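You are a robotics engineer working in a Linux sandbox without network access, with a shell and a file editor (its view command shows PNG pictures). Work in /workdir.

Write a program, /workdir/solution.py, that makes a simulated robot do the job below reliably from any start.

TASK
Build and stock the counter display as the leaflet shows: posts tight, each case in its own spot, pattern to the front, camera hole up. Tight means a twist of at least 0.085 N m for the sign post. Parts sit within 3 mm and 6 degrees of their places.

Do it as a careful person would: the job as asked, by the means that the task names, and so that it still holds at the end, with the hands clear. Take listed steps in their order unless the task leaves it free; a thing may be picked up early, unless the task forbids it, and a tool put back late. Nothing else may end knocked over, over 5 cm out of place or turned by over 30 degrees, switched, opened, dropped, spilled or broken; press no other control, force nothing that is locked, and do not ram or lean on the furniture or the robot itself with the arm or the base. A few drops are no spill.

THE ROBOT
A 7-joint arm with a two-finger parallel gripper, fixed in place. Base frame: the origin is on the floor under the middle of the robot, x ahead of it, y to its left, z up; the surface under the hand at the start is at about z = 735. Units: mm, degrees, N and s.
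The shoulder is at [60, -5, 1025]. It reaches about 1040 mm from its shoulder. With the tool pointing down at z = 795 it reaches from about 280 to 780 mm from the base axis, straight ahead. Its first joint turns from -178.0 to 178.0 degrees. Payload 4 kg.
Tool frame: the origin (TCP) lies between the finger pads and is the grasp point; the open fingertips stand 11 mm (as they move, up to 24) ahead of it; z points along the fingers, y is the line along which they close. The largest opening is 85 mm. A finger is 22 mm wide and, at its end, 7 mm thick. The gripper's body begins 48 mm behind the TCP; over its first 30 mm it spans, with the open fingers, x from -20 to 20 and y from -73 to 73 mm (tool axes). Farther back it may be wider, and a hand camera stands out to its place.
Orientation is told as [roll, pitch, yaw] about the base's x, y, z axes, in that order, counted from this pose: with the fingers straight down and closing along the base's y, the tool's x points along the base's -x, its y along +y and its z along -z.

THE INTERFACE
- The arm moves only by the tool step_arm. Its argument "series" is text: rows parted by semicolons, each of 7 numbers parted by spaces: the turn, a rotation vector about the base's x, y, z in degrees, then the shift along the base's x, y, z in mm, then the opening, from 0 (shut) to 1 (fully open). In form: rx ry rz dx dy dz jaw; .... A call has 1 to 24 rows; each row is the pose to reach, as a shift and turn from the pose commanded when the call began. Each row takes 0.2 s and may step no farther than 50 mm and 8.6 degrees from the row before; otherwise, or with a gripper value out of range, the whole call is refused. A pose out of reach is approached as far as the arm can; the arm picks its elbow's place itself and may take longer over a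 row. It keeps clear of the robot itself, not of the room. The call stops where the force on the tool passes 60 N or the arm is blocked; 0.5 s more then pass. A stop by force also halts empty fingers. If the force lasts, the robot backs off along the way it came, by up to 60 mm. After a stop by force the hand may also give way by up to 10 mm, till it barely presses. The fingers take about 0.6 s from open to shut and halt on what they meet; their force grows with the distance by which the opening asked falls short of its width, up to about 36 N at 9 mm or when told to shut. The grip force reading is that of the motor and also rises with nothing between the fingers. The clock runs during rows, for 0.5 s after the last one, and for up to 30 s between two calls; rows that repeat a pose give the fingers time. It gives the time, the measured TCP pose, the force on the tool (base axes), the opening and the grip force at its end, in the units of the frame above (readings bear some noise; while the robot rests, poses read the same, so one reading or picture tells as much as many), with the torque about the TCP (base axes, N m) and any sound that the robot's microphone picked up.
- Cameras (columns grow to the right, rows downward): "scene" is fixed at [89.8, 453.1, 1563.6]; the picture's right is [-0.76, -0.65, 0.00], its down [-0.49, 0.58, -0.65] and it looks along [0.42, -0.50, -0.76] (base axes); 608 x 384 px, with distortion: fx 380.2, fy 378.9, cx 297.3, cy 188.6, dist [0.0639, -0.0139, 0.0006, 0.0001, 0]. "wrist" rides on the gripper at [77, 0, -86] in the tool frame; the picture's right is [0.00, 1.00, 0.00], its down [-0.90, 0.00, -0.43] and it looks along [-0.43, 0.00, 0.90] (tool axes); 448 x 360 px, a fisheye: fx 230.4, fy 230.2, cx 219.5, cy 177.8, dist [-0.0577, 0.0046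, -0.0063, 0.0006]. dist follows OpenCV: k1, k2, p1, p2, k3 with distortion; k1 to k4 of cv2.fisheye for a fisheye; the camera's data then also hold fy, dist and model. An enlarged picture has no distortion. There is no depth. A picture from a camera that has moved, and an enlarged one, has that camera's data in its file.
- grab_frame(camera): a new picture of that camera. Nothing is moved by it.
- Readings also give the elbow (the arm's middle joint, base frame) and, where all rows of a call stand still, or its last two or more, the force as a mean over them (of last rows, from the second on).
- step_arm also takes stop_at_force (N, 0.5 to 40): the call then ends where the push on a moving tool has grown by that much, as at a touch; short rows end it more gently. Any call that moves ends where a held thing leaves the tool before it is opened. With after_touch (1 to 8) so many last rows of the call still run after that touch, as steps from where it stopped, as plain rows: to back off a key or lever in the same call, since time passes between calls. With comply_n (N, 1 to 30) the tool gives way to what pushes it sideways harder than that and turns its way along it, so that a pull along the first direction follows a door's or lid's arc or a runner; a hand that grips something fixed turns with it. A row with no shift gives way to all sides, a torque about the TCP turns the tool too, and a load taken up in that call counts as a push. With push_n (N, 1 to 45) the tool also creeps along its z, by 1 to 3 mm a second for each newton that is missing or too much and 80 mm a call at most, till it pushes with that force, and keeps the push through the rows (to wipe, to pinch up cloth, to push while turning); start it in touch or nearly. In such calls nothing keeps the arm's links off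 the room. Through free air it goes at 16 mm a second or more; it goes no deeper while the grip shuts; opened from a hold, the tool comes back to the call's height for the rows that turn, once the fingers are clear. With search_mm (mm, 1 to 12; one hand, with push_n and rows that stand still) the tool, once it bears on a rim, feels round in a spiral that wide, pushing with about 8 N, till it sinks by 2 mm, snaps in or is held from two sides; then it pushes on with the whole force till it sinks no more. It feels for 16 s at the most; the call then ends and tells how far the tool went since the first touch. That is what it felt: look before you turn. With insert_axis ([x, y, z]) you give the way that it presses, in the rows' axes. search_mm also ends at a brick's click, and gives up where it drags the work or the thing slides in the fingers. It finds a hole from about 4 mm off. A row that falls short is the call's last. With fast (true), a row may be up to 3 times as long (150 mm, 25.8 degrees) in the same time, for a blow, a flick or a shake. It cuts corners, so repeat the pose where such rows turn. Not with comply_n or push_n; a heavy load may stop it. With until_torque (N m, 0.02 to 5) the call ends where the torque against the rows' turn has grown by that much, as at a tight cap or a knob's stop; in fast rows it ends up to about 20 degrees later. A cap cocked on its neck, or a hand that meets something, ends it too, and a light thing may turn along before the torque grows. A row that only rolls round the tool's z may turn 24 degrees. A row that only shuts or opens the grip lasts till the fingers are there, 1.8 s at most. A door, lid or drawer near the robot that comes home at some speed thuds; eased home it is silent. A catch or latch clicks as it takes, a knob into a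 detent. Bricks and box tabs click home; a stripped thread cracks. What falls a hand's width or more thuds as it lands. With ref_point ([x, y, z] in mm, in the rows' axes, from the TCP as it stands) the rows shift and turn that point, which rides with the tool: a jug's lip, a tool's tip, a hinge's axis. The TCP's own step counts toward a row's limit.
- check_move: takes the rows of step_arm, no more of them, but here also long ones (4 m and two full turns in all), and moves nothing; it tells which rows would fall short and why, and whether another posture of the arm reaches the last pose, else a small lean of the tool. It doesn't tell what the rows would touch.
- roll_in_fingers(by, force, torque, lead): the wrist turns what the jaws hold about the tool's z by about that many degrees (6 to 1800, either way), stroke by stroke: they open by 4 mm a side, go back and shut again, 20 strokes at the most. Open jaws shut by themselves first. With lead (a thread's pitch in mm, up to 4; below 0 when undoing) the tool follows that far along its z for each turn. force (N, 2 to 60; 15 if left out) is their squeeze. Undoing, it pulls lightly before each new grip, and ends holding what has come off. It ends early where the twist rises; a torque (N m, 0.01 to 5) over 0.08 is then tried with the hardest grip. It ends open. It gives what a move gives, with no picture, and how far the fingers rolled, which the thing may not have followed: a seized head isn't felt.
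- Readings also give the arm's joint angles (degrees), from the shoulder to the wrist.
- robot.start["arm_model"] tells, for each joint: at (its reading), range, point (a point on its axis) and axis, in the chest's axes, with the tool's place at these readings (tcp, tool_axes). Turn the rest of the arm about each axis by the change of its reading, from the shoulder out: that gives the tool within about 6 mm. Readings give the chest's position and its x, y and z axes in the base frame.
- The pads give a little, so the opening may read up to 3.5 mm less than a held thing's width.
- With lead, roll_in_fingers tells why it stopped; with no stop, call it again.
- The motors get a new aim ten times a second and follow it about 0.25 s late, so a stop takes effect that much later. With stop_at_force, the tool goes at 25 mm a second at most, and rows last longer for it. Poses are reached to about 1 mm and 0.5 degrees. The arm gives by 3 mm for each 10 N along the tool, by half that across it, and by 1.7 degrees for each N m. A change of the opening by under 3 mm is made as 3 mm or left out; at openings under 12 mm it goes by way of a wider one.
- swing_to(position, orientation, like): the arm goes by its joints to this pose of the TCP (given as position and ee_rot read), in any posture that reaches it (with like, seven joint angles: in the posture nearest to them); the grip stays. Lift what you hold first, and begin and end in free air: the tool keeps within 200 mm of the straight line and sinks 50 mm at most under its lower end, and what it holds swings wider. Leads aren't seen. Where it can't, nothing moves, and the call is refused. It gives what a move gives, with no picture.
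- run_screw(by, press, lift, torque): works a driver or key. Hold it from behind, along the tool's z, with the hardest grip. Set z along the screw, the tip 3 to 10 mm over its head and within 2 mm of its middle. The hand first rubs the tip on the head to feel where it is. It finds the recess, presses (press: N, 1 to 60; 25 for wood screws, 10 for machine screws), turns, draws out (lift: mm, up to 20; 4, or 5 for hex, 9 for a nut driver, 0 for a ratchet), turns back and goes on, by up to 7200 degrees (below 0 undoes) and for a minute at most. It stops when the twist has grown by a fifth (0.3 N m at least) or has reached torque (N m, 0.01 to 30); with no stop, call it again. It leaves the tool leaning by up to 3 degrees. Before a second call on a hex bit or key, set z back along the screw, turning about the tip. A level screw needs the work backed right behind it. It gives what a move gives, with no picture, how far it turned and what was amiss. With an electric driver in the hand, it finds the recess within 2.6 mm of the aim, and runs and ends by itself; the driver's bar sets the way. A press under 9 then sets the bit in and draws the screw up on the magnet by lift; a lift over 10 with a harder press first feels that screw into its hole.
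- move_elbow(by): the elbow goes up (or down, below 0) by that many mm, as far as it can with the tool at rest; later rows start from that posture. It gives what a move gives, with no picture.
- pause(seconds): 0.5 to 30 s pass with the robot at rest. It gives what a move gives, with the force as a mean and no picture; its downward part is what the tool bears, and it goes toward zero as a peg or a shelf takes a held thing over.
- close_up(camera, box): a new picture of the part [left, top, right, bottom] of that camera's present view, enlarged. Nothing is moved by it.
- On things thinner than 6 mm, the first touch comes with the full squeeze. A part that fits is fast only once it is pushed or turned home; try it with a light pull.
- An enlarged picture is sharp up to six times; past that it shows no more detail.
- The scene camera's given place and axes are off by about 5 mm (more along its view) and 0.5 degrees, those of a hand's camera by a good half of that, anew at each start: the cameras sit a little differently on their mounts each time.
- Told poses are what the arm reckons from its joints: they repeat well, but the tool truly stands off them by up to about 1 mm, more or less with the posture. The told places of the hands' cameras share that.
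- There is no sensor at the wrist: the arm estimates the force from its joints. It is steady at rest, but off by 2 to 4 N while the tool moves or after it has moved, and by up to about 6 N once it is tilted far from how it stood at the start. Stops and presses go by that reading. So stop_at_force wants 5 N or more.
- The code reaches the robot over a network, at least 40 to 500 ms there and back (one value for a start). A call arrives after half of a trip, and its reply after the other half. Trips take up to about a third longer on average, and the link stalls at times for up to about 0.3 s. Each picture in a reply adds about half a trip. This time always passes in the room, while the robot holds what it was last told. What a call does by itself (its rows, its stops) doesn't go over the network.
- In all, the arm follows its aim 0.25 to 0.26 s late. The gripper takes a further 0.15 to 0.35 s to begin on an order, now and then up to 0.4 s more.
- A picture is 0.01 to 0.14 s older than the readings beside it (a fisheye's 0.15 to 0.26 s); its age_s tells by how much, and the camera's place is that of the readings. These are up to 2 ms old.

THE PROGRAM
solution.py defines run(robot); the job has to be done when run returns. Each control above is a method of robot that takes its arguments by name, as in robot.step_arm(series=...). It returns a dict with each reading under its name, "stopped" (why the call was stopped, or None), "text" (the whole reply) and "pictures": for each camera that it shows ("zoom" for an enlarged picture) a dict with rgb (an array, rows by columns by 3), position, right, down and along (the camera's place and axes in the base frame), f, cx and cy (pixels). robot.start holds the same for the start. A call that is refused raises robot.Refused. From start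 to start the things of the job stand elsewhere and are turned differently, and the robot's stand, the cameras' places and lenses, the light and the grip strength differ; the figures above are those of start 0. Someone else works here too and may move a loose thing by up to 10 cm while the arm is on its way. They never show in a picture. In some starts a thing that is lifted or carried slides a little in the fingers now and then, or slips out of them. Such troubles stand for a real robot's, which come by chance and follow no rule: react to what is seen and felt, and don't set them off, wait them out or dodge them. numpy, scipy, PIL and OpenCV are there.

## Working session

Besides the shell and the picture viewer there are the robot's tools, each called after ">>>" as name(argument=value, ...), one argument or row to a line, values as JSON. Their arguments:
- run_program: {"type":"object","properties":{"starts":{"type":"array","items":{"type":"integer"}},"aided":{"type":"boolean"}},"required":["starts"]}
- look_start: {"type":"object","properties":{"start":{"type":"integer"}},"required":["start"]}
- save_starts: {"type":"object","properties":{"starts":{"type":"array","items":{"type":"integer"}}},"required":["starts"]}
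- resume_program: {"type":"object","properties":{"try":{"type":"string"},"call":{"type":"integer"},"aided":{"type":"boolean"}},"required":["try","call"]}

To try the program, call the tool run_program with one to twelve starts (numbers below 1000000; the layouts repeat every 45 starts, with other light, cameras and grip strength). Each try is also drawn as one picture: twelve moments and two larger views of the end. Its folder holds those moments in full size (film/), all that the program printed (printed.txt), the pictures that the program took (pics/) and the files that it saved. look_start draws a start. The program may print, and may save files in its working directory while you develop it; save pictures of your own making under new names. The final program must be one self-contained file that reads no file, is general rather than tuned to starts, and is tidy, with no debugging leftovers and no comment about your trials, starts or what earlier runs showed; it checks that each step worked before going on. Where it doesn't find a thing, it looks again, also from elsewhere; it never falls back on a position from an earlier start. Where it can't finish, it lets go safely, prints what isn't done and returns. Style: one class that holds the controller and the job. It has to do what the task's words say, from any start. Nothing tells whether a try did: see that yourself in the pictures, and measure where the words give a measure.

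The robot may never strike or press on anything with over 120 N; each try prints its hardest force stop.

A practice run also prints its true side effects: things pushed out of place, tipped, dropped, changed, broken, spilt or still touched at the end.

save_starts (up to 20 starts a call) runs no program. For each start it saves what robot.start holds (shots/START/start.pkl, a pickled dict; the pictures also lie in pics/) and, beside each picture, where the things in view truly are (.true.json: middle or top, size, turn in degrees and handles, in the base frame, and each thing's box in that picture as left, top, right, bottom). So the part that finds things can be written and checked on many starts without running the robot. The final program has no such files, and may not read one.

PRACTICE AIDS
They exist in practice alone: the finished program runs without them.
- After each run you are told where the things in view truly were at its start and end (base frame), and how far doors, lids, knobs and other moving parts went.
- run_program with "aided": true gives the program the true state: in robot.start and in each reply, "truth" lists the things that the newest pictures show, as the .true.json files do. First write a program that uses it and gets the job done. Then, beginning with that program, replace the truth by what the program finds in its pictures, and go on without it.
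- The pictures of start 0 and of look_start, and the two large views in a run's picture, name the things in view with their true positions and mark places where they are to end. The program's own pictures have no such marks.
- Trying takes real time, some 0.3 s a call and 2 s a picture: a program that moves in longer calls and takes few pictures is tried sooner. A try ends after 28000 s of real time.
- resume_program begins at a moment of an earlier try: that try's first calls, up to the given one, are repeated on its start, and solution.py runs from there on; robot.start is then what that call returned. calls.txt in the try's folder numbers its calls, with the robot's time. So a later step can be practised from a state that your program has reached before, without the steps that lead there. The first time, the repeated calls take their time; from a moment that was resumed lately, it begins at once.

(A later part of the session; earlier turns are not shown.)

```bash
cd /workdir/dev; ls; ls src; wc -l src/*; cat mk.sh; cat sub.py
```

```text
__pycache__
e1.py
e2.py
e3.py
ef.py
ex.py
go.sh
he0.pkl
kin.py
lg.sh
lib.py
m1.py
m2.py
m3.py
m4.py
m5.py
mk.sh
off.py
p1.py
p2.py
p3.py
p4.py
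p5.py
p6.py
p7.py
p8.py
src
sub.py
t1.py
t10.py
t11.py
t12.py
t13.py
t14.py
t15.py
t16.py
t17.py
t18.py
t19.py
t2.py
t20.py
t21.py
t22.py
t23.py
t24.py
t25.py
t26.py
t27.py
t28.py
t29.py
t3.py
t30.py
t31.py
t32.py
t33.py
t34.py
t4.py
t5.py
t6.py
t7.py
t8.py
t9.py
tools.py
a_geom.py
b_shapes.py
c_vision.py
d_job.py
e_class.py
f_1find.py
f_2plan.py
f_3act.py
f_4job.py
harness.py
main_all.py
main_collect.py
main_drop.py
main_final.py
main_photo.py
main_post.py
main_post2.py
main_prep.py
main_steps.py
main_win.py
main_win2.py
main_x.py
   167 src/a_geom.py
   137 src/b_shapes.py
   185 src/c_vision.py
    94 src/d_job.py
   334 src/e_class.py
   246 src/f_1find.py
   112 src/f_2plan.py
   279 src/f_3act.py
    99 src/f_4job.py
   169 src/harness.py
    10 src/main_all.py
    17 src/main_collect.py
    14 src/main_drop.py
     4 src/main_final.py
    23 src/main_photo.py
    16 src/main_post.py
    34 src/main_post2.py
     6 src/main_prep.py
    13 src/main_steps.py
    27 src/main_win.py
    46 src/main_win2.py
    20 src/main_x.py
  2052 total
#!/bin/sh
# usage: mk.sh main.py  -> solution.py
cd /workdir/dev/src
cat a_geom.py b_shapes.py c_vision.py d_job.py e_class.py f_*.py harness.py > ../lib.py 2>/dev/null
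[ -n "$1" ] && cat ../lib.py $1 > /workdir/solution.py
python -c "import ast;ast.parse(open('/workdir/solution.py').read())"
def sub(p, *pairs):
    p = '/workdir/dev/src/' + p
    s=open(p).read()
    for a,b in zip(pairs[::2],pairs[1::2]):
        assert s.count(a)==1,(p,a,s.count(a))
        s=s.replace(a,b)
    open(p,'w').write(s)

def cut(p, start, end, new):
    p='/workdir/dev/src/'+p; s=open(p).read(); i=s.index(start); j=s.index(end,i) if end else len(s)
    open(p,'w').write(s[:i]+new+s[j:])
```

```bash
cd /workdir/dev/src; cat a_geom.py b_shapes.py d_job.py e_class.py
```

```text
"""Builds and stocks the counter display in the order of its leaflet.

The wrist camera is calibrated on the plinth. Every part is found by its colour and outline and is
measured by laying a model of its edges on close-ups: before it is taken, in the hand just above
its seat, and after it is let go. Grips and routes are chosen against a box model of the bench.
Lengths are in mm and angles in degrees. A part's x runs along its length, its y to its back.
"""
from contextlib import suppress
from functools import partial
from itertools import product
from types import SimpleNamespace

import cv2
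import numpy as np
from numpy.linalg import inv, norm
from scipy.optimize import least_squares, linear_sum_assignment
from scipy.sparse.csgraph import dijkstra
from scipy.spatial import ConvexHull
from scipy.spatial.transform import Rotation

DOWN = np.diag([-1.0, 1.0, -1.0, 1.0])
UP = np.array([0.0, 0.0, 1.0])
AXES = np.vstack([np.eye(3), -np.eye(3)])
UPPER_ARM, FOREARM, WRIST = 420.8, 314.3, 309.4
FULL_OPENING = 85.0
BENCH, MAT = 735.0, 741.0
BEVEL, GRAZE = 0.2, 0.07


# ---------------------------------------------------------------- poses and boxes

def pose(shift=(0, 0, 0), turn=(0, 0, 0)):
    """The 4 x 4 pose (or a stack of them) of a shift and a rotation vector."""
    shift, turn = np.broadcast_arrays(np.array(shift, float), np.array(turn, float))
    out = np.tile(np.eye(4), shift.shape[:-1] + (1, 1))
    out[..., :3, :3] = Rotation.from_rotvec(np.radians(turn)).as_matrix()
    out[..., :3, 3] = shift
    return out


def turn_of(frame):
    return Rotation.from_matrix(frame[..., :3, :3]).as_rotvec(degrees=True)


def raised(frame, by):
    return pose((0, 0, by)) @ frame


def levelled(frame, height, top=0.0):
    """The pose stood upright at a height, under the point that lies so far up its z."""
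    return pose((*apply(frame, top * UP)[:2], height), np.degrees(np.arctan2(frame[1, 0], frame[0, 0])) * UP)


def apply(frame, points):
    return np.asarray(points, float) @ frame[:3, :3].T + frame[:3, 3]


def unit(vectors):
    return vectors / (norm(vectors, axis=-1, keepdims=True) + 1e-12)


def dot(a, b):
    return (a * b).sum(-1)


def angle(a, b):
    return np.degrees(np.arccos(np.clip(dot(unit(a), unit(b)), -1, 1)))


def coordinates(tool, near):
    """Place, lean about x and y, and yaw of a tool pose; the yaw is counted nearest to near."""
    lean = unit(np.cross(-UP, tool[:3, 2])) * angle(-UP, tool[:3, 2])
    level = pose(turn=-lean) @ tool @ DOWN
    yaw = np.degrees(np.arctan2(level[1, 0], level[0, 0]))
    return np.r_[tool[:3, 3], lean[:2], yaw + 360 * round((near - yaw) / 360)]


def tool_pose(coords):
    coords = np.array(coords, float)
    return pose(coords[..., :3], coords[..., 3:] * (1, 1, 0)) @ pose(turn=coords[..., 3:] * UP) @ DOWN


def box(low, high):
    """A box as five rows: its three axes, its middle and its half sides."""
    low, high = np.array(low, float), np.array(high, float)
    return np.vstack([np.eye(3), (low + high) / 2, np.abs(high - low) / 2])


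def moved(frame, boxes):
    """The boxes as seen from outside a frame, or from outside each of a stack of frames."""
    frame = frame[..., None, :, :]
    rows = boxes[:, :4] @ np.swapaxes(frame[..., :3, :3], -1, -2)
    rows[..., 3, :] += frame[..., :3, 3]
    return np.concatenate([rows, np.broadcast_to(boxes[:, 4:], rows[..., :1, :].shape)], -2)


def lowest(frames, boxes):
    """For each frame, the height of the lowest corner of the boxes that ride on it."""
    riding = moved(frames, boxes)
    return (riding[..., 3, 2] - dot(np.abs(riding[..., :3, 2]), riding[..., 4, :])).min(-1)


def clearance(frames, moving, fixed, enough=25.0):
    """For each frame, the least gap between the boxes that ride on it and the fixed ones."""
    riding = moved(frames, moving)
    spans = [(np.abs(b[..., :3, :]) * b[..., 4, :, None]).sum(-2) for b in (riding, fixed)]
    apart = np.abs(riding[:, :, None, 3] - fixed[:, 3]) - spans[0][:, :, None] - spans[1]
    frame, i, j = np.nonzero(apart.max(-1) < enough)
    a, b = riding[frame, i], fixed[j]
    crossed = np.cross(a[:, :3, None], b[:, None, :3]).reshape(-1, 9, 3)
    crossed = np.where(norm(crossed, axis=2, keepdims=True) > 1e-3, unit(crossed), UP)
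    axes = np.concatenate([a[:, :3], b[:, :3], crossed], 1)
    gaps = np.abs(dot(axes, (a - b)[:, None, 3]))
    for side in (a, b):
        gaps -= dot(np.abs(axes @ np.swapaxes(side[:, :3], 1, 2)), side[:, None, 4])
    least = np.full(len(frames), enough)
    np.minimum.at(least, frame, gaps.max(1))
    return least


def hidden(points, eye, boxes, pad=0.0, behind_only=False):
    """Which points the boxes hide from the eye."""
    origin = dot(boxes[:, :3], (eye - boxes[:, 3])[:, None])
    ray = np.einsum('mij,nj->nmi', boxes[:, :3], points - eye) + 1e-9
    half = np.maximum(boxes[:, 4] + pad, 0.01)
    a, b = (-half - origin) / ray, (half - origin) / ray
    enter, leave = np.minimum(a, b).max(2), np.maximum(a, b).min(2)
    return ((enter < leave) & (enter > 0) & ((leave if behind_only else enter) < 1)).any(1)


# ---------------------------------------------------------------- the hand

def fingertip(opening):
    """How far the fingertips stand ahead of the TCP."""
    return np.sqrt(57.5 ** 2 - (opening / 2 - 5.7) ** 2) - 33


def link(a, b, width, radius=6.0):
    """The box of a finger link between two joints given as (y, z)."""
    a, b = np.r_[0.0, a], np.r_[0.0, b]
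    along = unit(b - a)
    half = width, radius, (norm(b - a) + radius) / 2
    return np.array([(1, 0, 0), np.cross(along, (1, 0, 0)), along, (a + b) / 2, half])


def drum(radius, low, high):
    bar = box((-radius, -0.41 * radius, low), (radius, 0.41 * radius, high))
    return list(moved(pose(turn=np.outer([0, 45, 90, 135], UP)), bar[None])[:, 0])


def hand_boxes(opening):
    """The gripper, its camera and the wrist in the tool frame."""
    pad, tip = opening / 2, fingertip(opening)
    knuckle = (pad + 25.2, tip - 50.5)
    crank = (np.interp(opening, (0, 12, 24, 85), (55, 57.5, 59.5, 62)),
             np.interp(opening, (0, 12, 24, 85), (-63, -66, -70, -87)))
    finger = np.array([box((-11, pad, tip - 37.5), (11, pad + 7, tip)),
                       box((-7.5, pad + 7, tip - 46), (7.5, pad + 13.3, tip - 6.5)),
                       link((pad + 8, tip - 38), knuckle, 13), link(knuckle, crank, 13),
                       link(crank, (30.6, -93), 17.5), link((13.2, -77.5), (pad + 7.5, tip - 44), 19.5)])
    body = [box((-14, -28, -70), (14, 28, -48)), box((-26, -42, -102), (26, 42, -70)),
            box((-52, -17, -120), (0, 17, -84)), box((0, -15, -130), (55, 15, -98)),
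            box((62, -14, -120), (98, 14, -82)), box((0, -47, -180), (77, 47, -142))]
    return np.array([*finger, *moved(pose(turn=(0, 0, 180)), finger), *body,
                     *drum(38, -142, -100), *drum(46, -260, -142), box((-60, -60, -360), (60, 60, -260))])


# ---------------------------------------------------------------- the parts

def oblong(x, y, z, at=(0, 0)):
    return np.array([(-x, -y, z), (x, -y, z), (x, y, z), (-x, y, z)], float) + (*at, 0)


def ring(radius, z, at=(0, 0), sides=24):
    turns = np.arange(sides) * 2 * np.pi / sides
    return np.c_[at[0] + radius * np.cos(turns), at[1] + radius * np.sin(turns), np.full(sides, z)]


def block(x, y, low, high, at=(0, 0)):
    return np.vstack([oblong(x, y, low, at), oblong(x, y, high, at)])


def rod(at, *profile):
    return np.vstack([ring(radius, z, at) for radius, z in profile])


def pin(x, y, foot):
    return rod((x, y), (3, foot), (3, foot + 5), (1.9, foot + 7))


def socket(x, y):
    """The rim of a hole for a pin in the underside of a part."""
    return ring(3.6, 0, (x, y))[::-1]


def rounded(x, low, high, radius, y, inset=0.0):
    """An upright oblong with round corners."""
    turns = np.radians(np.arange(0, 91, 15))
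    arc = (radius - inset) * np.c_[np.cos(turns), np.sin(turns)]
    top = np.vstack([arc + (x - radius, 0), (arc * (-1, 1))[::-1] - (x - radius, 0)])
    rim = np.vstack([top + (0, high - radius), (0, low + radius) - top])
    return np.c_[rim[:, 0], np.full(len(rim), y), rim[:, 1]]


def solid_edges(points):
    hull = ConvexHull(points)
    normals = hull.equations[:, :3]
    return [(*points[np.intersect1d(hull.simplices[i], hull.simplices[j])], normals[i], normals[j])
            for i, near in enumerate(hull.neighbors) for j in near
            if i < j and normals[i] @ normals[j] < 0.9999]


def notch(x, low, high):
    """The cut for the buttons in a side of a case, which is open to the back."""
    return np.array([(x, -2, low), (x, 5.7, low), (x, 5.7, high), (x, -2, high)])[::int(np.sign(x))]


def shape(solids, details=(), openings=(), notches=(), step=2.0, most=200, bulk=None, graze=0.0, **facts):
    """A model: boxes round its convex solids, and points on its edges with both face normals."""
    edges = [edge for points in (*solids, *details) for edge in solid_edges(points)]
    for loop in (*openings, *notches):
        face = unit(np.cross(loop[1] - loop[0], loop[2] - loop[1]))
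        edges += [(a, b, face, face) for a, b in zip(loop, np.roll(loop, 1, 0))]
    samples, lines, owed = [], [], 0.0
    for line, (a, b, one, other) in enumerate(edges):
        count, owed = divmod(owed + min(norm(b - a) / step, most), 1)
        samples += [(a + (b - a) * (k + 0.5) / count, unit(b - a), one, other) for k in range(int(count))]
        lines += [line] * int(count)
    samples, lines = np.array(samples), np.array(lines)
    for x, _, z in (loop.T for loop in notches):
        points = samples[:, 0]
        cut = (np.abs(points[:, :2] - (x[0], 5.7)).max(1) < 0.1) & (z.min() < points[:, 2]) & (points[:, 2] < z.max())
        samples, lines = samples[~cut], lines[~cut]
    solids = solids if bulk is None else [*solids, bulk]
    boxes = np.array([box(points.min(0), points.max(0)) for points in (*solids, *details)])
    every = np.vstack(solids)
    corners = np.array(list(product(*zip(every.min(0), every.max(0)))))
    return SimpleNamespace(edges=samples, lines=lines, boxes=boxes[:len(solids)], pins=boxes[len(solids):],
                           corners=corners, step=step, graze=graze, **facts)


def resting(model, top):
    """The pose in which a model lies on the origin with one of its axes up and its longer side along x."""
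    frame = pose(turn=(np.cross(top, UP) if top[2] == 0 else AXES[0]) * angle(top, UP))
    frame = pose(turn=90 * UP * np.argmax(np.ptp(apply(frame, model.corners), axis=0)[:2])) @ frame
    corners = apply(frame, model.corners)
    return pose(-np.r_[corners.mean(0)[:2], corners[:, 2].min()]) @ frame


def end_for_end(model, frames):
    """The poses, and those in which a model fills the same space turned by half a turn."""
    middle = pose(model.corners.mean(0))
    return [frame @ flip for frame in frames for flip in middle @ pose(turn=180 * np.eye(4, 3)) @ inv(middle)]


SIDES = (-1, 1)
COLUMNS = (-100.4, 0.0, 100.4)
HOLDER_PINS = [x + 28 * side for x in COLUMNS for side in SIDES]
FRONT_ROW, BACK_ROW, POST_ROW, CARD_ROW = -30.0, 28.0, 71.0, -68.0
RACK_ROWS = range(-125, 126, 50)
RISER_X, POST_X, CARD_X, CORNER = 150.4, 85.0, 75.0, 12.0
RISER_TOP, SHELF_TOP, HOLDER_FLOOR, SHOULDER, SLOT_DEPTH = 60.0, 10.0, 8.0, 235.0, 10.0

SHAPES = {
    'plinth': shape(
        [block(160, 85, -18, 0)],
        [pin(x, FRONT_ROW, 0) for x in HOLDER_PINS]
        + [pin(RISER_X * i, BACK_ROW + 13 * j, 0) for i, j in product(SIDES, SIDES)]
        + [rod((POST_X * i, POST_ROW), (3, 0), (3, 13), (2.3, 14)) for i in SIDES],
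        [oblong(30.7, 2, 0, (CARD_X * i, CARD_ROW)) for i in SIDES], step=3.0, face=(160, 85, 0)),
    'slot': shape([block(30.7, 2, -SLOT_DEPTH, 0)], step=1.5),
    'tray': shape([block(100, 100, -16, 0)], step=3.0, face=(100, 100, 0)),
    'rack': shape([block(54, 145, -21, 0)], [], [oblong(43.5, 6.2, 0, (0, y)) for y in RACK_ROWS],
                  step=3.0, face=(54, 145, 0)),
    'post': shape(
        [rod((0, 0), (6.9, 16), (6.9, SHOULDER)), rod((0, 0), (3, SHOULDER), (3, SHOULDER + 19), (1.2, SHOULDER + 22))],
        [], [ring(8.8, 16)], step=0.8, most=30, face=(7, 7, SHOULDER), bulk=block(9, 9, 0, 16)),
    'riser': shape([block(23, 9, 0, RISER_TOP)], [pin(13 * i, 0, RISER_TOP) for i in SIDES],
                   [socket(13 * i, 0) for i in SIDES], step=1.5, face=(23, 9, RISER_TOP)),
    'shelf': shape(
        [block(160, 22.75, 0, SHELF_TOP)], [pin(x, 0, SHELF_TOP) for x in HOLDER_PINS],
        [rim for i, j in product(SIDES, SIDES)
         for rim in (ring(3.6, SHELF_TOP, (RISER_X * i, 13 * j)), socket(RISER_X * i, 13 * j))],
        face=(160, 23, SHELF_TOP)),
    'holder': shape([block(47.3, 11.9, 0, 26)], [], [oblong(43.8, 6.65, 26), socket(-28, 0), socket(28, 0)],
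                    face=(47.3, 12, 26)),
    'sign': shape(
        [block(77.5, 2.5, 0, 50)] + [rod((POST_X * i, 0), (7.5, 0), (7.5, 30)) for i in SIDES], [],
        [ring(4, 30, (POST_X * i, 0)) for i in SIDES], face=(77.5, 2.5, 50)),
    'case': shape(
        [np.vstack([rounded(42.7, 0, 149, CORNER, y, inset)
                    for y, inset in ((5.7, 0), (-1.2, 0), (-3, 0.35), (-4.4, 1.3), (-5.35, 2.8), (-5.7, 4.5))])],
        [], [ring(3, 149, (-9.4, 0))], [notch(-42.7, 108.5, 127), notch(42.7, 98.5, 125)],
        graze=GRAZE, face=(42.7, 5.7, 149)),
    'card': shape([block(30, 1.5, 0, 46)], step=1.5, face=(30, 1.5, 46)),
}

# Bounds of log(red / green) and log(blue / green).
TINTS = {'wood': (0.1, 0.48, -0.75, -0.15), 'purple': (0.12, 1.2, 0.1, 1.2), 'white': (-0.12, 0.12, -0.15, 0.15),
         'orange': (0.5, 1.6, -3.0, -0.17), 'yellow': (-0.05, 0.4, -3.0, -0.75), 'red': (0.55, 2.5, -0.45, 0.15),
         'green': (-3.0, -0.3, -2.0, -0.22), 'teal': (-3.0, -0.3, -0.2, 0.22), 'blue': (-3.0, 0.1, 0.28, 3.0),
         None: (-9.0, 9.0, -9.0, 9.0)}


# ---------------------------------------------------------------- the job

def handling(depth, entry, shallower=(0,), turns=(0, 180), yaws=(0, 180), offsets=(0,), leans=(0,), cants=(0,),
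             shorts=(0.4,), pick_cants=(0,), squeeze=12.0, play=9.0, bias=0.0, dip=0.0, wobble=0.4,
             aside=0.0, sag=18.0):
    """How a kind of part may be held and set down.

    depth, shallower: how far the fingertips reach below its top, and how much less will do.
    entry: how far above its seat it meets its pins or slot.
    turns: the ways round in which it fits. yaws, offsets, leans: of the hand on the part.
    cants, shorts: how far it may be tipped, and how far above its seat it may be, when it is let go.
    play: how far short of that it may stop and still be safe in its seat.
    bias: how far behind the middle of its slot it enters best. dip: how far the end under the camera leads.
    wobble: how far it may tip or twist between the pads. aside: how far in front of its seat it is first measured.
    sag: the room that is kept under it on its way, in case it slides.
    """
    return SimpleNamespace(**locals())
< truncated lines 322-474 >
...m a row. Tells what stopped it."""
        rows = max(norm((goal - start)[:3]) / pace, norm((goal - start)[3:]) / min(5.0, 0.4 * pace))
        legs = int(rows / 21) + 1
        share = np.linspace(0, 1, int(rows / legs) + 2)
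        if not options:
            share = share ** 2 * (3 - 2 * share)
        for leg in range(legs):
            tools = tool_pose(start + np.outer((leg + np.r_[share, 1, 1]) / legs, goal - start))
            stop = self.send(tools[1:, :3, 3] - tools[0, :3, 3], turn_of(tools[1:] @ inv(tools[0])), **options)
            if stop:
                return stop
        return None

    def slide(self, goal, pace=8.0, **options):
        """A short straight move. Tells what stopped it."""
        start = self.here()
        return self.follow(start, coordinates(goal, start[5]), pace, **options)

    def move(self, goal, pace=8.0):
        """A short straight move that nothing should stop."""
        stop = self.slide(goal, pace)
        if stop:
            raise RuntimeError(f'a move was stopped: {stop}')

    def trim(self, goal):
        """Comes down to a pose, always by the same run-up, until the lag of the joints is allowed for."""
        point = (0, 0, 0) if self.held is None else self.grip[:3, 3]
        aside = unit(np.cross(UP, goal[:3, 3] - self.shoulder))
        run_up = np.outer((1.5, 1.5, 0, 0, 0, 0, 0, 0), aside) + np.outer((8, 8, 7, 5, 3, 1.5, 0, 0), UP)
        self.move(raised(goal, 8))
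        for repeat in range(5):
            miss = apply(goal, point) - apply(self.tool, point)
            if repeat and norm(miss[:2]) < 0.35:
                break
            stop = self.send(miss + run_up, 0 * run_up)
            if stop:
                raise RuntimeError(f'a move was stopped: {stop}')

    def sink(self, goal, pace, force):
        """Goes down to a pose, or until a touch, with no turn. Tells how far above it the tool stays."""
        point = (0, 0, 0) if self.held is None else self.grip[:3, 3]
        way = apply(goal, point) - apply(self.tool, point)
        shares = np.r_[np.linspace(0, 1, min(int(norm(way) / pace), 21) + 2)[1:], 1]
        self.send(np.outer(shares, way), np.zeros((len(shares), 3)), stop_at_force=force)
        return (self.tool - goal)[2, 3]

    def set_jaws(self, opening):
        self.opening = float(np.clip(opening, 0, FULL_OPENING))
        self.send(np.zeros((2, 3)), np.zeros((2, 3)))

    # ------------------------------------------------------------ routes

    def obstacles(self, *but):
        boxes = [moved(part.pose, part.shape.boxes) for part in self.parts
                 if not any(part is other for other in but)]
        return np.concatenate([self.keep_out, *boxes])

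    def load(self):
        """The boxes that ride on the tool: the hand, and what it holds, also as that would hang after a slide."""
        hand = hand_boxes(self.reading['grip_width'])
        if self.held is None:
            return hand
        sagged = self.grip @ pose(-HANDLING[self.held.kind].sag * (self.tool @ self.grip)[2, :3])
        return np.concatenate([hand, *moved(np.array([self.grip, sagged]), self.held.shape.boxes)])

    def waypoints(self, start, goal):
        """The two ends, points over them and nearer to the arm, and points before the display."""
        points = [start, goal]
        places = [] if self.plinth is None else apply(self.plinth.pose, list(product((-260, 0, 260), (-130, -200), [0])))
        places = [np.r_[place[:2], max(start[2], goal[2]) + rise] for place in places for rise in (0, 60, 160)]
        for end, rise, pull in product((start, goal), (0, 25, 50, 90, 140, 200, 270, 350), (0, 80)):
            places.append(end[:3] + rise * UP + pull * unit((self.shoulder - end[:3]) * (1, 1, 0)))
        points += [np.r_[place, (start + share * (goal - start))[3:]] for place in places for share in (0, 0.5, 1)]
        points = np.array(points)
        return points[np.sort(np.unique(points.round(1), axis=0, return_index=True)[1])]

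    def best_route(self, start, goal):
        """The corners of the cheapest free way, or None. A leg is checked only once a way wants to use it."""
        load, obstacles = self.load(), self.obstacles(self.held)
        ends = tool_pose([start, goal])
        end_gaps = clearance(ends, load, obstacles)
        least_gap = min(4.0, end_gaps.min() - 0.5)
        most_strain = max(1.0, self.posture(ends)[1].max() + 0.05)

        def tolls(coords):
            tools = tool_pose(coords)
            gaps, strain = clearance(tools, load, obstacles), self.posture(tools)[1]
            allowed = (gaps >= least_gap) & (strain <= most_strain)
            return np.where(allowed, 0.15 * (25 - gaps) ** 2 + 300 * np.maximum(-gaps, 0) + 15 * strain ** 2, np.inf)

        points = self.waypoints(start, goal)
        points = points[np.isfinite(tolls(points))]
        lengths = norm((points[:, None] - points) * (1, 1, 1, 3, 3, 1), axis=2)
        costs = 25 + lengths * (1.1 + np.add.outer(*[tolls(points)] * 2) / 40)
        checked, best, best_cost = set(), None, np.inf
        for turn in range(1500 if end_gaps[1] > -3 else 0):
            totals, before = dijkstra(costs, indices=1, return_predecessors=True)
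            if totals[0] >= best_cost or (best is not None and turn > 80):
                break
            way = [0]
            while way[-1] != 1:
                way.append(before[way[-1]])
            for a, b in {tuple(sorted(leg)) for leg in zip(way, way[1:])} - checked:
                toll = tolls(np.linspace(points[a], points[b], int(lengths[a, b] / 10) + 2)).sum()
                costs[a, b] = costs[b, a] = 25 + lengths[a, b] + toll
                checked.add((a, b))
            if costs[way[:-1], way[1:]].sum() < best_cost - 1e-6:
                best, best_cost = points[way], costs[way[:-1], way[1:]].sum() - 1e-6
        return best

    def travel(self, goal):
        """Goes to a pose by a route that keeps the hand and what it holds clear of the bench."""
        start, goal = self.here(), self.unwound(goal)
        if norm(goal - start) < 0.3:
            return
        way = self.best_route(start, goal)
        if way is None:
            raise RuntimeError('there is no free route')
        for corner in way[1:]:
            stop = self.follow(coordinates(self.tool, start[5]), corner, 30.0 if self.held is None else 18.0)
            if stop:
                raise RuntimeError(f'the way was stopped: {stop}')
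            start = corner
            if abs(self.reading['joint angles'][2]) > 30 and abs(self.reading['joint angles'][6]) < 140:
                self.command('move_elbow', by=150)

    def raise_elbow(self):
        """Rises over the bench and takes up the posture that the planning assumes."""
        self.move(raised(self.tool, max(0.0, SURVEY_LEVEL + 20 - self.tool[2, 3])), 25.0)
        bearing = float(self.bearing(self.tool[:3, 3]))
        for aside, reach, roll in product((0, 20, -20), (400, 450), (0, 60, -60, 120, -120)):
            if abs(self.reading['joint angles'][2]) < 20 and self.reading['joint angles'][1] > 0:
                return
            place = apply(pose(self.shoulder, (bearing + aside) * UP), (reach, 0, SURVEY_LEVEL + 20 - self.shoulder[2]))
            yaw = (bearing + aside + roll) % 360 - 180
            with suppress(RuntimeError):
                self.command('swing_to', position=place.tolist(), orientation=[0.0, 0.0, yaw],
                             like=self.posture(tool_pose((*place, 0, 0, yaw)))[0].tolist())

    # ------------------------------------------------------------ looking

    def as_view(self, picture):
        left, _, right = np.linalg.svd(np.c_[picture['right'], picture['down'], picture['along']])
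        told = pose(picture['position'])
        told[:3, :3] = left @ right
        return SimpleNamespace(
            tool=self.tool, told=told, camera=told @ self.mount_error, centre=np.array([picture['cx'], picture['cy']]),
            focal=np.array([picture['f'], picture.get('fy', picture['f'])]),
            dist=np.array(picture['dist']) if picture.get('model') == 'fisheye' else None,
            image=cv2.GaussianBlur(np.asarray(picture['rgb'], np.float32), (0, 0), 0.7), maps={},
            hand=moved(self.tool, hand_boxes(self.reading['grip_width'])))

    def wide_view(self):
        return self.as_view(self.robot.grab_frame(camera='wrist')['pictures']['wrist'])

    def close_view(self, points, margin=10):
        """A close-up that takes in the points."""
        self.lens.camera = self.tool @ self.mount @ self.mount_error
        pixels = project(self.lens, points)
        size = np.array(self.lens.image.shape[1::-1])
        half = np.clip(np.ptp(np.clip(pixels, 0, size), axis=0).max() / 2 + margin, 38, 125)
        middle = np.clip((pixels.min(0) + pixels.max(0)) / 2, half + 1, size - half - 1)
        frame = np.r_[middle - half, middle + half].astype(int).tolist()
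        return self.as_view(self.robot.close_up(camera='wrist', box=frame)['pictures']['zoom'])

    def vantage(self, point, distance, used=(), level=0.0, subject=None):
        """A free pose nearby from which the camera looks down on a point, away from the used poses."""
        eye_in_tool, obstacles = self.mount[:3, 3], self.obstacles(self.held)
        options = []
        for yaw, lean, stretch in product(range(0, 360, 30), LOOK_LEANS, (1, 1.2, 1.5, 1.9)):
            tool = tool_pose((0, 0, 0, *lean, yaw))
            sight = pose(turn=(0, -10, 0))[:3, 2] * distance * stretch
            tool[:3, 3] = point - tool[:3, :3] @ (eye_in_tool + sight)
            options.append((tool, 0.6 * norm(lean) + 40 * (stretch - 1)))
        tools, costs = map(np.array, zip(*options))
        joints, strain = self.posture(tools)
        eyes = (tools @ self.mount)[:, :3, 3]
        costs += 0.08 * np.abs(joints[:, 6] - self.reading['joint angles'][6]) + 0.3 * angle(eyes - point, UP)
        costs += 30 * strain ** 2 + 1e3 * (strain > 0.8) + 1e3 * (tools[:, 2, 3] < level)
        costs += 1e3 * (clearance(tools, self.load(), obstacles) < 20)
        costs += 60 * hidden(eyes, point + 5 * UP, self.obstacles(self.held, subject), 4.0)
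        for other in used:
            costs += np.maximum(30 - angle(eyes - point, (other @ self.mount)[:3, 3] - point), 0) * 3
        if costs.min() >= 1e3:
            raise RuntimeError('there is no place to look from')
        return tools[costs.argmin()]

    def outline(self, view, members, change):
        """Points, tangents, weights and line numbers of the members' edges that the view shows."""
        eye, found, strangers = view.camera[:3, 3], [], self.obstacles(*members)[1:]
        for number, part in enumerate(members):
            frame, edges = change @ part.pose, part.shape.edges
            sight = unit(apply(inv(frame), eye) - edges[:, 0])
            one, other, fold = dot(sight, edges[:, 2]), dot(sight, edges[:, 3]), dot(edges[:, 2], edges[:, 3])
            rim = (one > part.shape.graze) ^ (other > part.shape.graze)
            facing = np.where((fold < 0.8) | (fold > 0.99999), np.maximum(one, other) > GRAZE, rim)
            edges, lines = edges[facing], part.shape.lines[facing] * len(members) + number
            points = apply(frame, edges[:, 0])
            shown = inside(view, project(view, points), 5) & ~hidden(points, eye, view.hand, 1.0)
            shown &= ~hidden(points, eye, moved(frame, part.shape.boxes), -0.2, True)
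            others = [moved(change @ other.pose, other.shape.boxes) for other in members if other is not part]
            shown &= ~hidden(points, eye, np.concatenate([strangers, *others]), -0.7)
            found.append(np.c_[points, edges[:, 1] @ frame[:3, :3].T, 0 * lines + part.shape.step / 15, lines][shown])
        found = np.vstack(found)
        stride = len(found) // 700 + 1
        return found[::stride, :3], found[::stride, 3:6], found[::stride, 6] * stride, found[::stride, 7]

    def fit(self, views, members, spread, about=None, search=True):
        """The move that lays the members' edges on the views, and the share of the edges that it found.

        The edges of a held part count by what they tell of a slide between the pads.
        """
        frame = members[0].pose if about is None else about
        spread, total = np.array(spread, float), np.zeros(6)
        colour = members[0].colour if len(members) == 1 and members[0].colour != 'wood' else None
        back = inv(frame)
        outlines = [(view, *self.outline(view, members, np.eye(4))[:2]) for view in views if search]
        scores = [edge_score(*outline, frame, spread, colour) for outline in outlines if len(outline[1]) > 12]
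        if scores:
            total = wide_step(scores) * spread
        change = frame @ pose(total[:3], total[3:]) @ back
        outlines = [(view, inv(change), *self.outline(view, members, change)) for view in views]
        outlines = [outline for outline in outlines if len(outline[2]) > 12]
        if not outlines:
            return np.eye(4), 0.0
        lines = np.concatenate([outline[5] * len(outlines) + k for k, outline in enumerate(outlines)])
        lines = np.unique(lines, return_inverse=True)[1]
        for gate in (1.6, 1.0, 0.7, 0.5, 0.5):
            matches = []
            for view, undo, points, tangents, weights, _ in outlines:
                points, tangents = apply(change @ undo, points), tangents @ (change @ undo)[:3, :3].T
                offsets, directions, trust, gates = nearest_edges(view, points, tangents, gate, colour)
                matches.append((leverage(change @ frame, points, directions), offsets, trust * weights, gates))
            rows, offsets, trust, gates = map(np.concatenate, zip(*matches))
            total += robust_step(rows, offsets, trust, gates, lines, total, spread)
            change = frame @ pose(total[:3], total[3:]) @ back
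        weights = np.concatenate([outline[4] for outline in outlines])
        counts = rarity(rows[:, ::2], weights) if members[0] is self.held else importance(rows, weights)
        return change, float(counts @ ((trust > 0) & (np.abs(offsets) < 0.8 * gates)))

    def family(self, part):
        """The part and all that it carries."""
        return [part] + [member for other in self.parts if other.carrier is part for member in self.family(other)]

    def shift(self, part, change):
        for member in self.family(part):
            member.pose = change @ member.pose

    def measure(self, part, views, *spreads, least=GOOD_FIT, search=True):
        """Brings a part's pose up to date if the views show it, searching ever wider while the fit is poor."""
        change, share = np.eye(4), -1.0
        for spread in spreads:
            if share < CLEAR_FIT:
                wider = self.fit(views, [part], spread, search=search)
                change, share = wider if wider[1] > share + 0.06 else (change, share)
        if share >= least:
            self.shift(part, change)
        return share >= least
```

```bash
cd /workdir/dev/src; sed -n 18,94p d_job.py; sed -n 1,82p e_class.py
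```

```text
def both_ways(*values):
    return (0, *values, *(-value for value in values))


HANDLING = {
    'post': handling(36, 14, shallower=(0, -70), turns=range(0, 360, 15), yaws=range(0, 360, 30),
                     leans=(*both_ways(6, 12, 18), -45)),
    'riser': handling(20, 7, yaws=(0, 90, 180, 270), leans=(*both_ways(10, 20), -45)),
    'shelf': handling(8.3, 7, shallower=(0, 3), offsets=both_ways(12, 24, 50, 80), leans=both_ways(6), pick_cants=both_ways(3, 6)),
    'holder': handling(20, 7, shallower=(0, 7), offsets=both_ways(12, 24), leans=both_ways(7, 14, 22),
                       cants=both_ways(4, 8, 10, 12)),
    'sign': handling(22, 22, turns=(0,), leans=both_ways(8, 16), aside=22.0, sag=4.0),
    'case': handling(22, 18, turns=(0,), offsets=(33,), leans=both_ways(7, 14, 21), cants=both_ways(2, 3.5, 5, 6),
                     shorts=(1, 5), play=3.5, bias=-0.7, dip=4.5, wobble=2.0, aside=28.0, sag=24.0),
    'card': handling(16, SLOT_DEPTH, turns=(0,), yaws=(90, 270), leans=both_ways(17, 22, 28, 36, 44),
                     cants=both_ways(3, 6), shorts=(1.5,), squeeze=2.0, sag=8.0),
}


def leaflet():
    """The leaflet's steps: kind, colour, seat on the plinth, and the earlier steps whose parts carry it."""
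    steps = []

    def entry(kind, colour, place, on=(), yaw=0):
        return SimpleNamespace(kind=kind, colour=colour, seat=pose(place, yaw * UP), on=list(on),
                               part=None, done=kind == 'slot', tries=TRIES, turned=0.0)

    def add(*facts, **more):
        steps.append(entry(*facts, **more))
        return steps[-1]

    deck = RISER_TOP + SHELF_TOP
    posts = [add('post', None, (POST_X * side, POST_ROW, 0)) for side in SIDES]
    risers = [add('riser', 'white', (RISER_X * side, BACK_ROW, 0), yaw=90) for side in SIDES]
    shelf = add('shelf', 'wood', (0, BACK_ROW, RISER_TOP), risers)
    back = [add('holder', 'purple', (x, BACK_ROW, deck), [shelf]) for x in COLUMNS]
    front = [add('holder', 'purple', (x, FRONT_ROW, 0)) for x in COLUMNS]
    add('sign', 'purple', (0, POST_ROW, SHOULDER), posts)
    for holder, colour in zip(back + front, CASE_COLOURS):
        add('case', colour, holder.seat[:3, 3] + HOLDER_FLOOR * UP, [holder])
    for side, colour in zip(SIDES, ('yellow', 'red')):
        slot = entry('slot', None, (CARD_X * side, CARD_ROW, 0))
        add('card', colour, slot.seat[:3, 3] - SLOT_DEPTH * UP, [slot])
    return steps


CASE_COLOURS = ('teal', 'orange', 'yellow', 'white', 'blue', 'green')
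# What the tray holds, on its own pins and in its own slots.
TRAY = [('post', None, pose((-80, 60, 0))), ('post', None, pose((-20, 60, 0))),
        ('sign', 'purple', pose((60, 0, 0), -90 * UP)),
        ('card', 'yellow', pose((-55, -75, -SLOT_DEPTH))), ('card', 'red', pose((-55, -25, -SLOT_DEPTH)))]
RACK = [('case', None, pose((0, y, -15))) for y in RACK_ROWS]
LOOSE = {'shelf': ('wood', 1), 'riser': ('white', 2), 'holder': ('purple', 6)}
# How far a part may be off from where it is expected: shifts and turns in its own frame.
SPREADS = {'post': (1, 1, 0.7, 0.7, 0.7, 0.01), 'sign': (1.5, 1.5, 1, 1.5, 0.2, 1), 'card': (1.5, 1.5, 1, 4, 0.2, 1),
           'case': (1.5, 1.5, 0.8, 2, 0.1, 1), 'riser': (2, 2, 2, 2, 2, 2), 'shelf': (2, 2, 1.5, 0.3, 0.5, 1),
           'holder': (2.5, 2.5, 3, 2.5, 2.5, 2)}
STAND_SPREAD, SEATED = (1.5, 1.5, 0.5, 0.03, 0.03, 0.5), (1, 1, 0.4, 0.05, 0.05, 0.7)
# For a fallen part: how widely a round searches, what share of edges fits by chance, and how many poses it keeps.
FALLEN_ROUNDS = ((1.0, 0.5, 8), (0.7, 0.55, 3), (0.3, 0.65, 1))
PATCHES = [*product((300, 0, -300), [-120], [0]), *product((-300, 0, 300), [160], [0])]
TRIES = 7
LET_GO = 7.0
PITCH, TIGHT = 1.25, 0.125
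NUDGES = [(0, 0), (0, 0), (0, -0.9), (0, 0.9), (1.2, 0), (-1.2, 0), (0, -1.7), (0, 1.7), (2.5, 0), (-2.5, 0)]
PARKING = list(product(range(-240, 241, 60), (-140, -180)))
# How far a held part may have slid down and swung, the likeliest first.
SLIDES = sorted(product(range(0, 29, 7), both_ways(3, 6, 10, 15)), key=lambda slide: slide[0] + 2 * abs(slide[1]))
HARD = 150.0
STEADY = 100.0
SURVEY_LEVEL = 1100.0
LOOK_LEANS = [(0, 0)] + [lean for by in (15, -15, 30, -30) for lean in ((by, 0), (0, by))]
GOOD_FIT, FAIR_FIT, SURE_FIT, CLEAR_FIT = 0.6, 0.68, 0.76, 0.82


class DisplayBuilder:
    """The controller and the job. A step that goes wrong raises RuntimeError and is tried again."""

    def __init__(self, robot):
        self.robot = robot
        self.reading = robot.start
        self.opening = FULL_OPENING
        self.steps = leaflet()
        self.parts = []
        self.plinth = self.tray = self.rack = self.held = None
        self.deck = MAT + 18
        self.grip = self.source = np.eye(4)
        self.width = 0.0
        self.misses = []
        self.upset = self.reviewed = False
        self.keep_out = [box((-1500, -1500, 0), (1500, 1500, MAT))]
        points = np.array(robot.start['arm_model']['point'])
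        self.shoulder = robot.start['chest position'] + np.r_[points[0, :2], points[1, 2]] @ robot.start['chest axes']
        self.keep_out.append(box(self.shoulder - (50, 50, 400), self.shoulder + 50))
        self.mount_error = np.eye(4)
        self.lens = self.as_view(robot.start['pictures']['wrist'])
        self.mount = inv(self.tool) @ self.lens.camera

    # ------------------------------------------------------------ the arm

    @property
    def tool(self):
        turn = Rotation.from_euler('xyz', self.reading['ee_rot'], degrees=True).as_rotvec(degrees=True)
        return pose(self.reading['position'], turn) @ DOWN

    def bearing(self, points):
        offset = points - self.shoulder
        return np.degrees(np.arctan2(offset[..., 1], offset[..., 0]))

    def posture(self, tools):
        """Joint angles with the elbow up, and the strain: 0 for an easy pose, over 1 for one out of reach."""
        pointing = tools[..., :3, 2]
        wrist = tools[..., :3, 3] - WRIST * pointing
        line, reach = unit(wrist - self.shoulder), norm(wrist - self.shoulder, axis=-1, keepdims=True)
        out = np.clip((UPPER_ARM ** 2 - FOREARM ** 2 + reach ** 2) / (2 * reach), -UPPER_ARM, UPPER_ARM)
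        upper = out * line + np.sqrt(UPPER_ARM ** 2 - out ** 2) * unit(UP - line * line[..., 2:])
        fore = wrist - self.shoulder - upper
        bend = angle(fore, pointing)
        roll = np.degrees(np.arctan2(dot(fore, tools[..., :3, 1]), dot(fore, tools[..., :3, 0])))
        pitch = angle(upper, UP) * np.sign(dot(upper[..., :2], line[..., :2]))
        joints = np.stack([self.bearing(wrist), pitch, 0 * bend, angle(upper, fore), 0 * bend, bend, roll], -1)
        reach = reach[..., 0]
        strain = np.max([(258 - reach) / 20, (reach - 700) / 28, (bend - 104) / 10, (np.abs(roll) - 155) / 18], 0)
        return joints, np.maximum(strain, 0)

    def unwound(self, tool, roll=None):
        """A tool pose's coordinates, with the yaw counted as the last joint has to turn for it."""
        joints = self.posture(tool)[0]
        return coordinates(tool, joints[0] + 180 + (joints[6] if roll is None else roll))

    def here(self):
        return self.unwound(self.tool, self.reading['joint angles'][6])

    def command(self, name, **arguments):
        try:
            self.reading = getattr(self.robot, name)(**arguments)
        except self.robot.Refused as refusal:
            raise RuntimeError(f'{name} was refused: {refusal}') from None
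        stop = self.reading['stopped']
        if self.held is not None and (self.reading['grip_width'] < self.opening + 0.8 or 'left the tool' in (stop or '')):
            self.held.pose, self.held.lost = self.tool @ self.grip, True
            self.held = None
            raise RuntimeError('the part slipped out')
        return stop

    def send(self, shifts, turns, **options):
        rows = [(*turn, *shift, self.opening / FULL_OPENING) for shift, turn in zip(shifts, turns)]
        return self.command('step_arm', series=';'.join(' '.join(f'{v:.3f}' for v in row) for row in rows), **options)

    def follow(self, start, goal, pace, **options):
        """Goes straight from one set of coordinates to another, at about pace mm a row. Tells what stopped it."""
        rows = max(norm((goal - start)[:3]) / pace, norm((goal - start)[3:]) / min(5.0, 0.4 * pace))
        legs = int(rows / 21) + 1
        share = np.linspace(0, 1, int(rows / legs) + 2)
        if not options:
            share = share ** 2 * (3 - 2 * share)
        for leg in range(legs):
```

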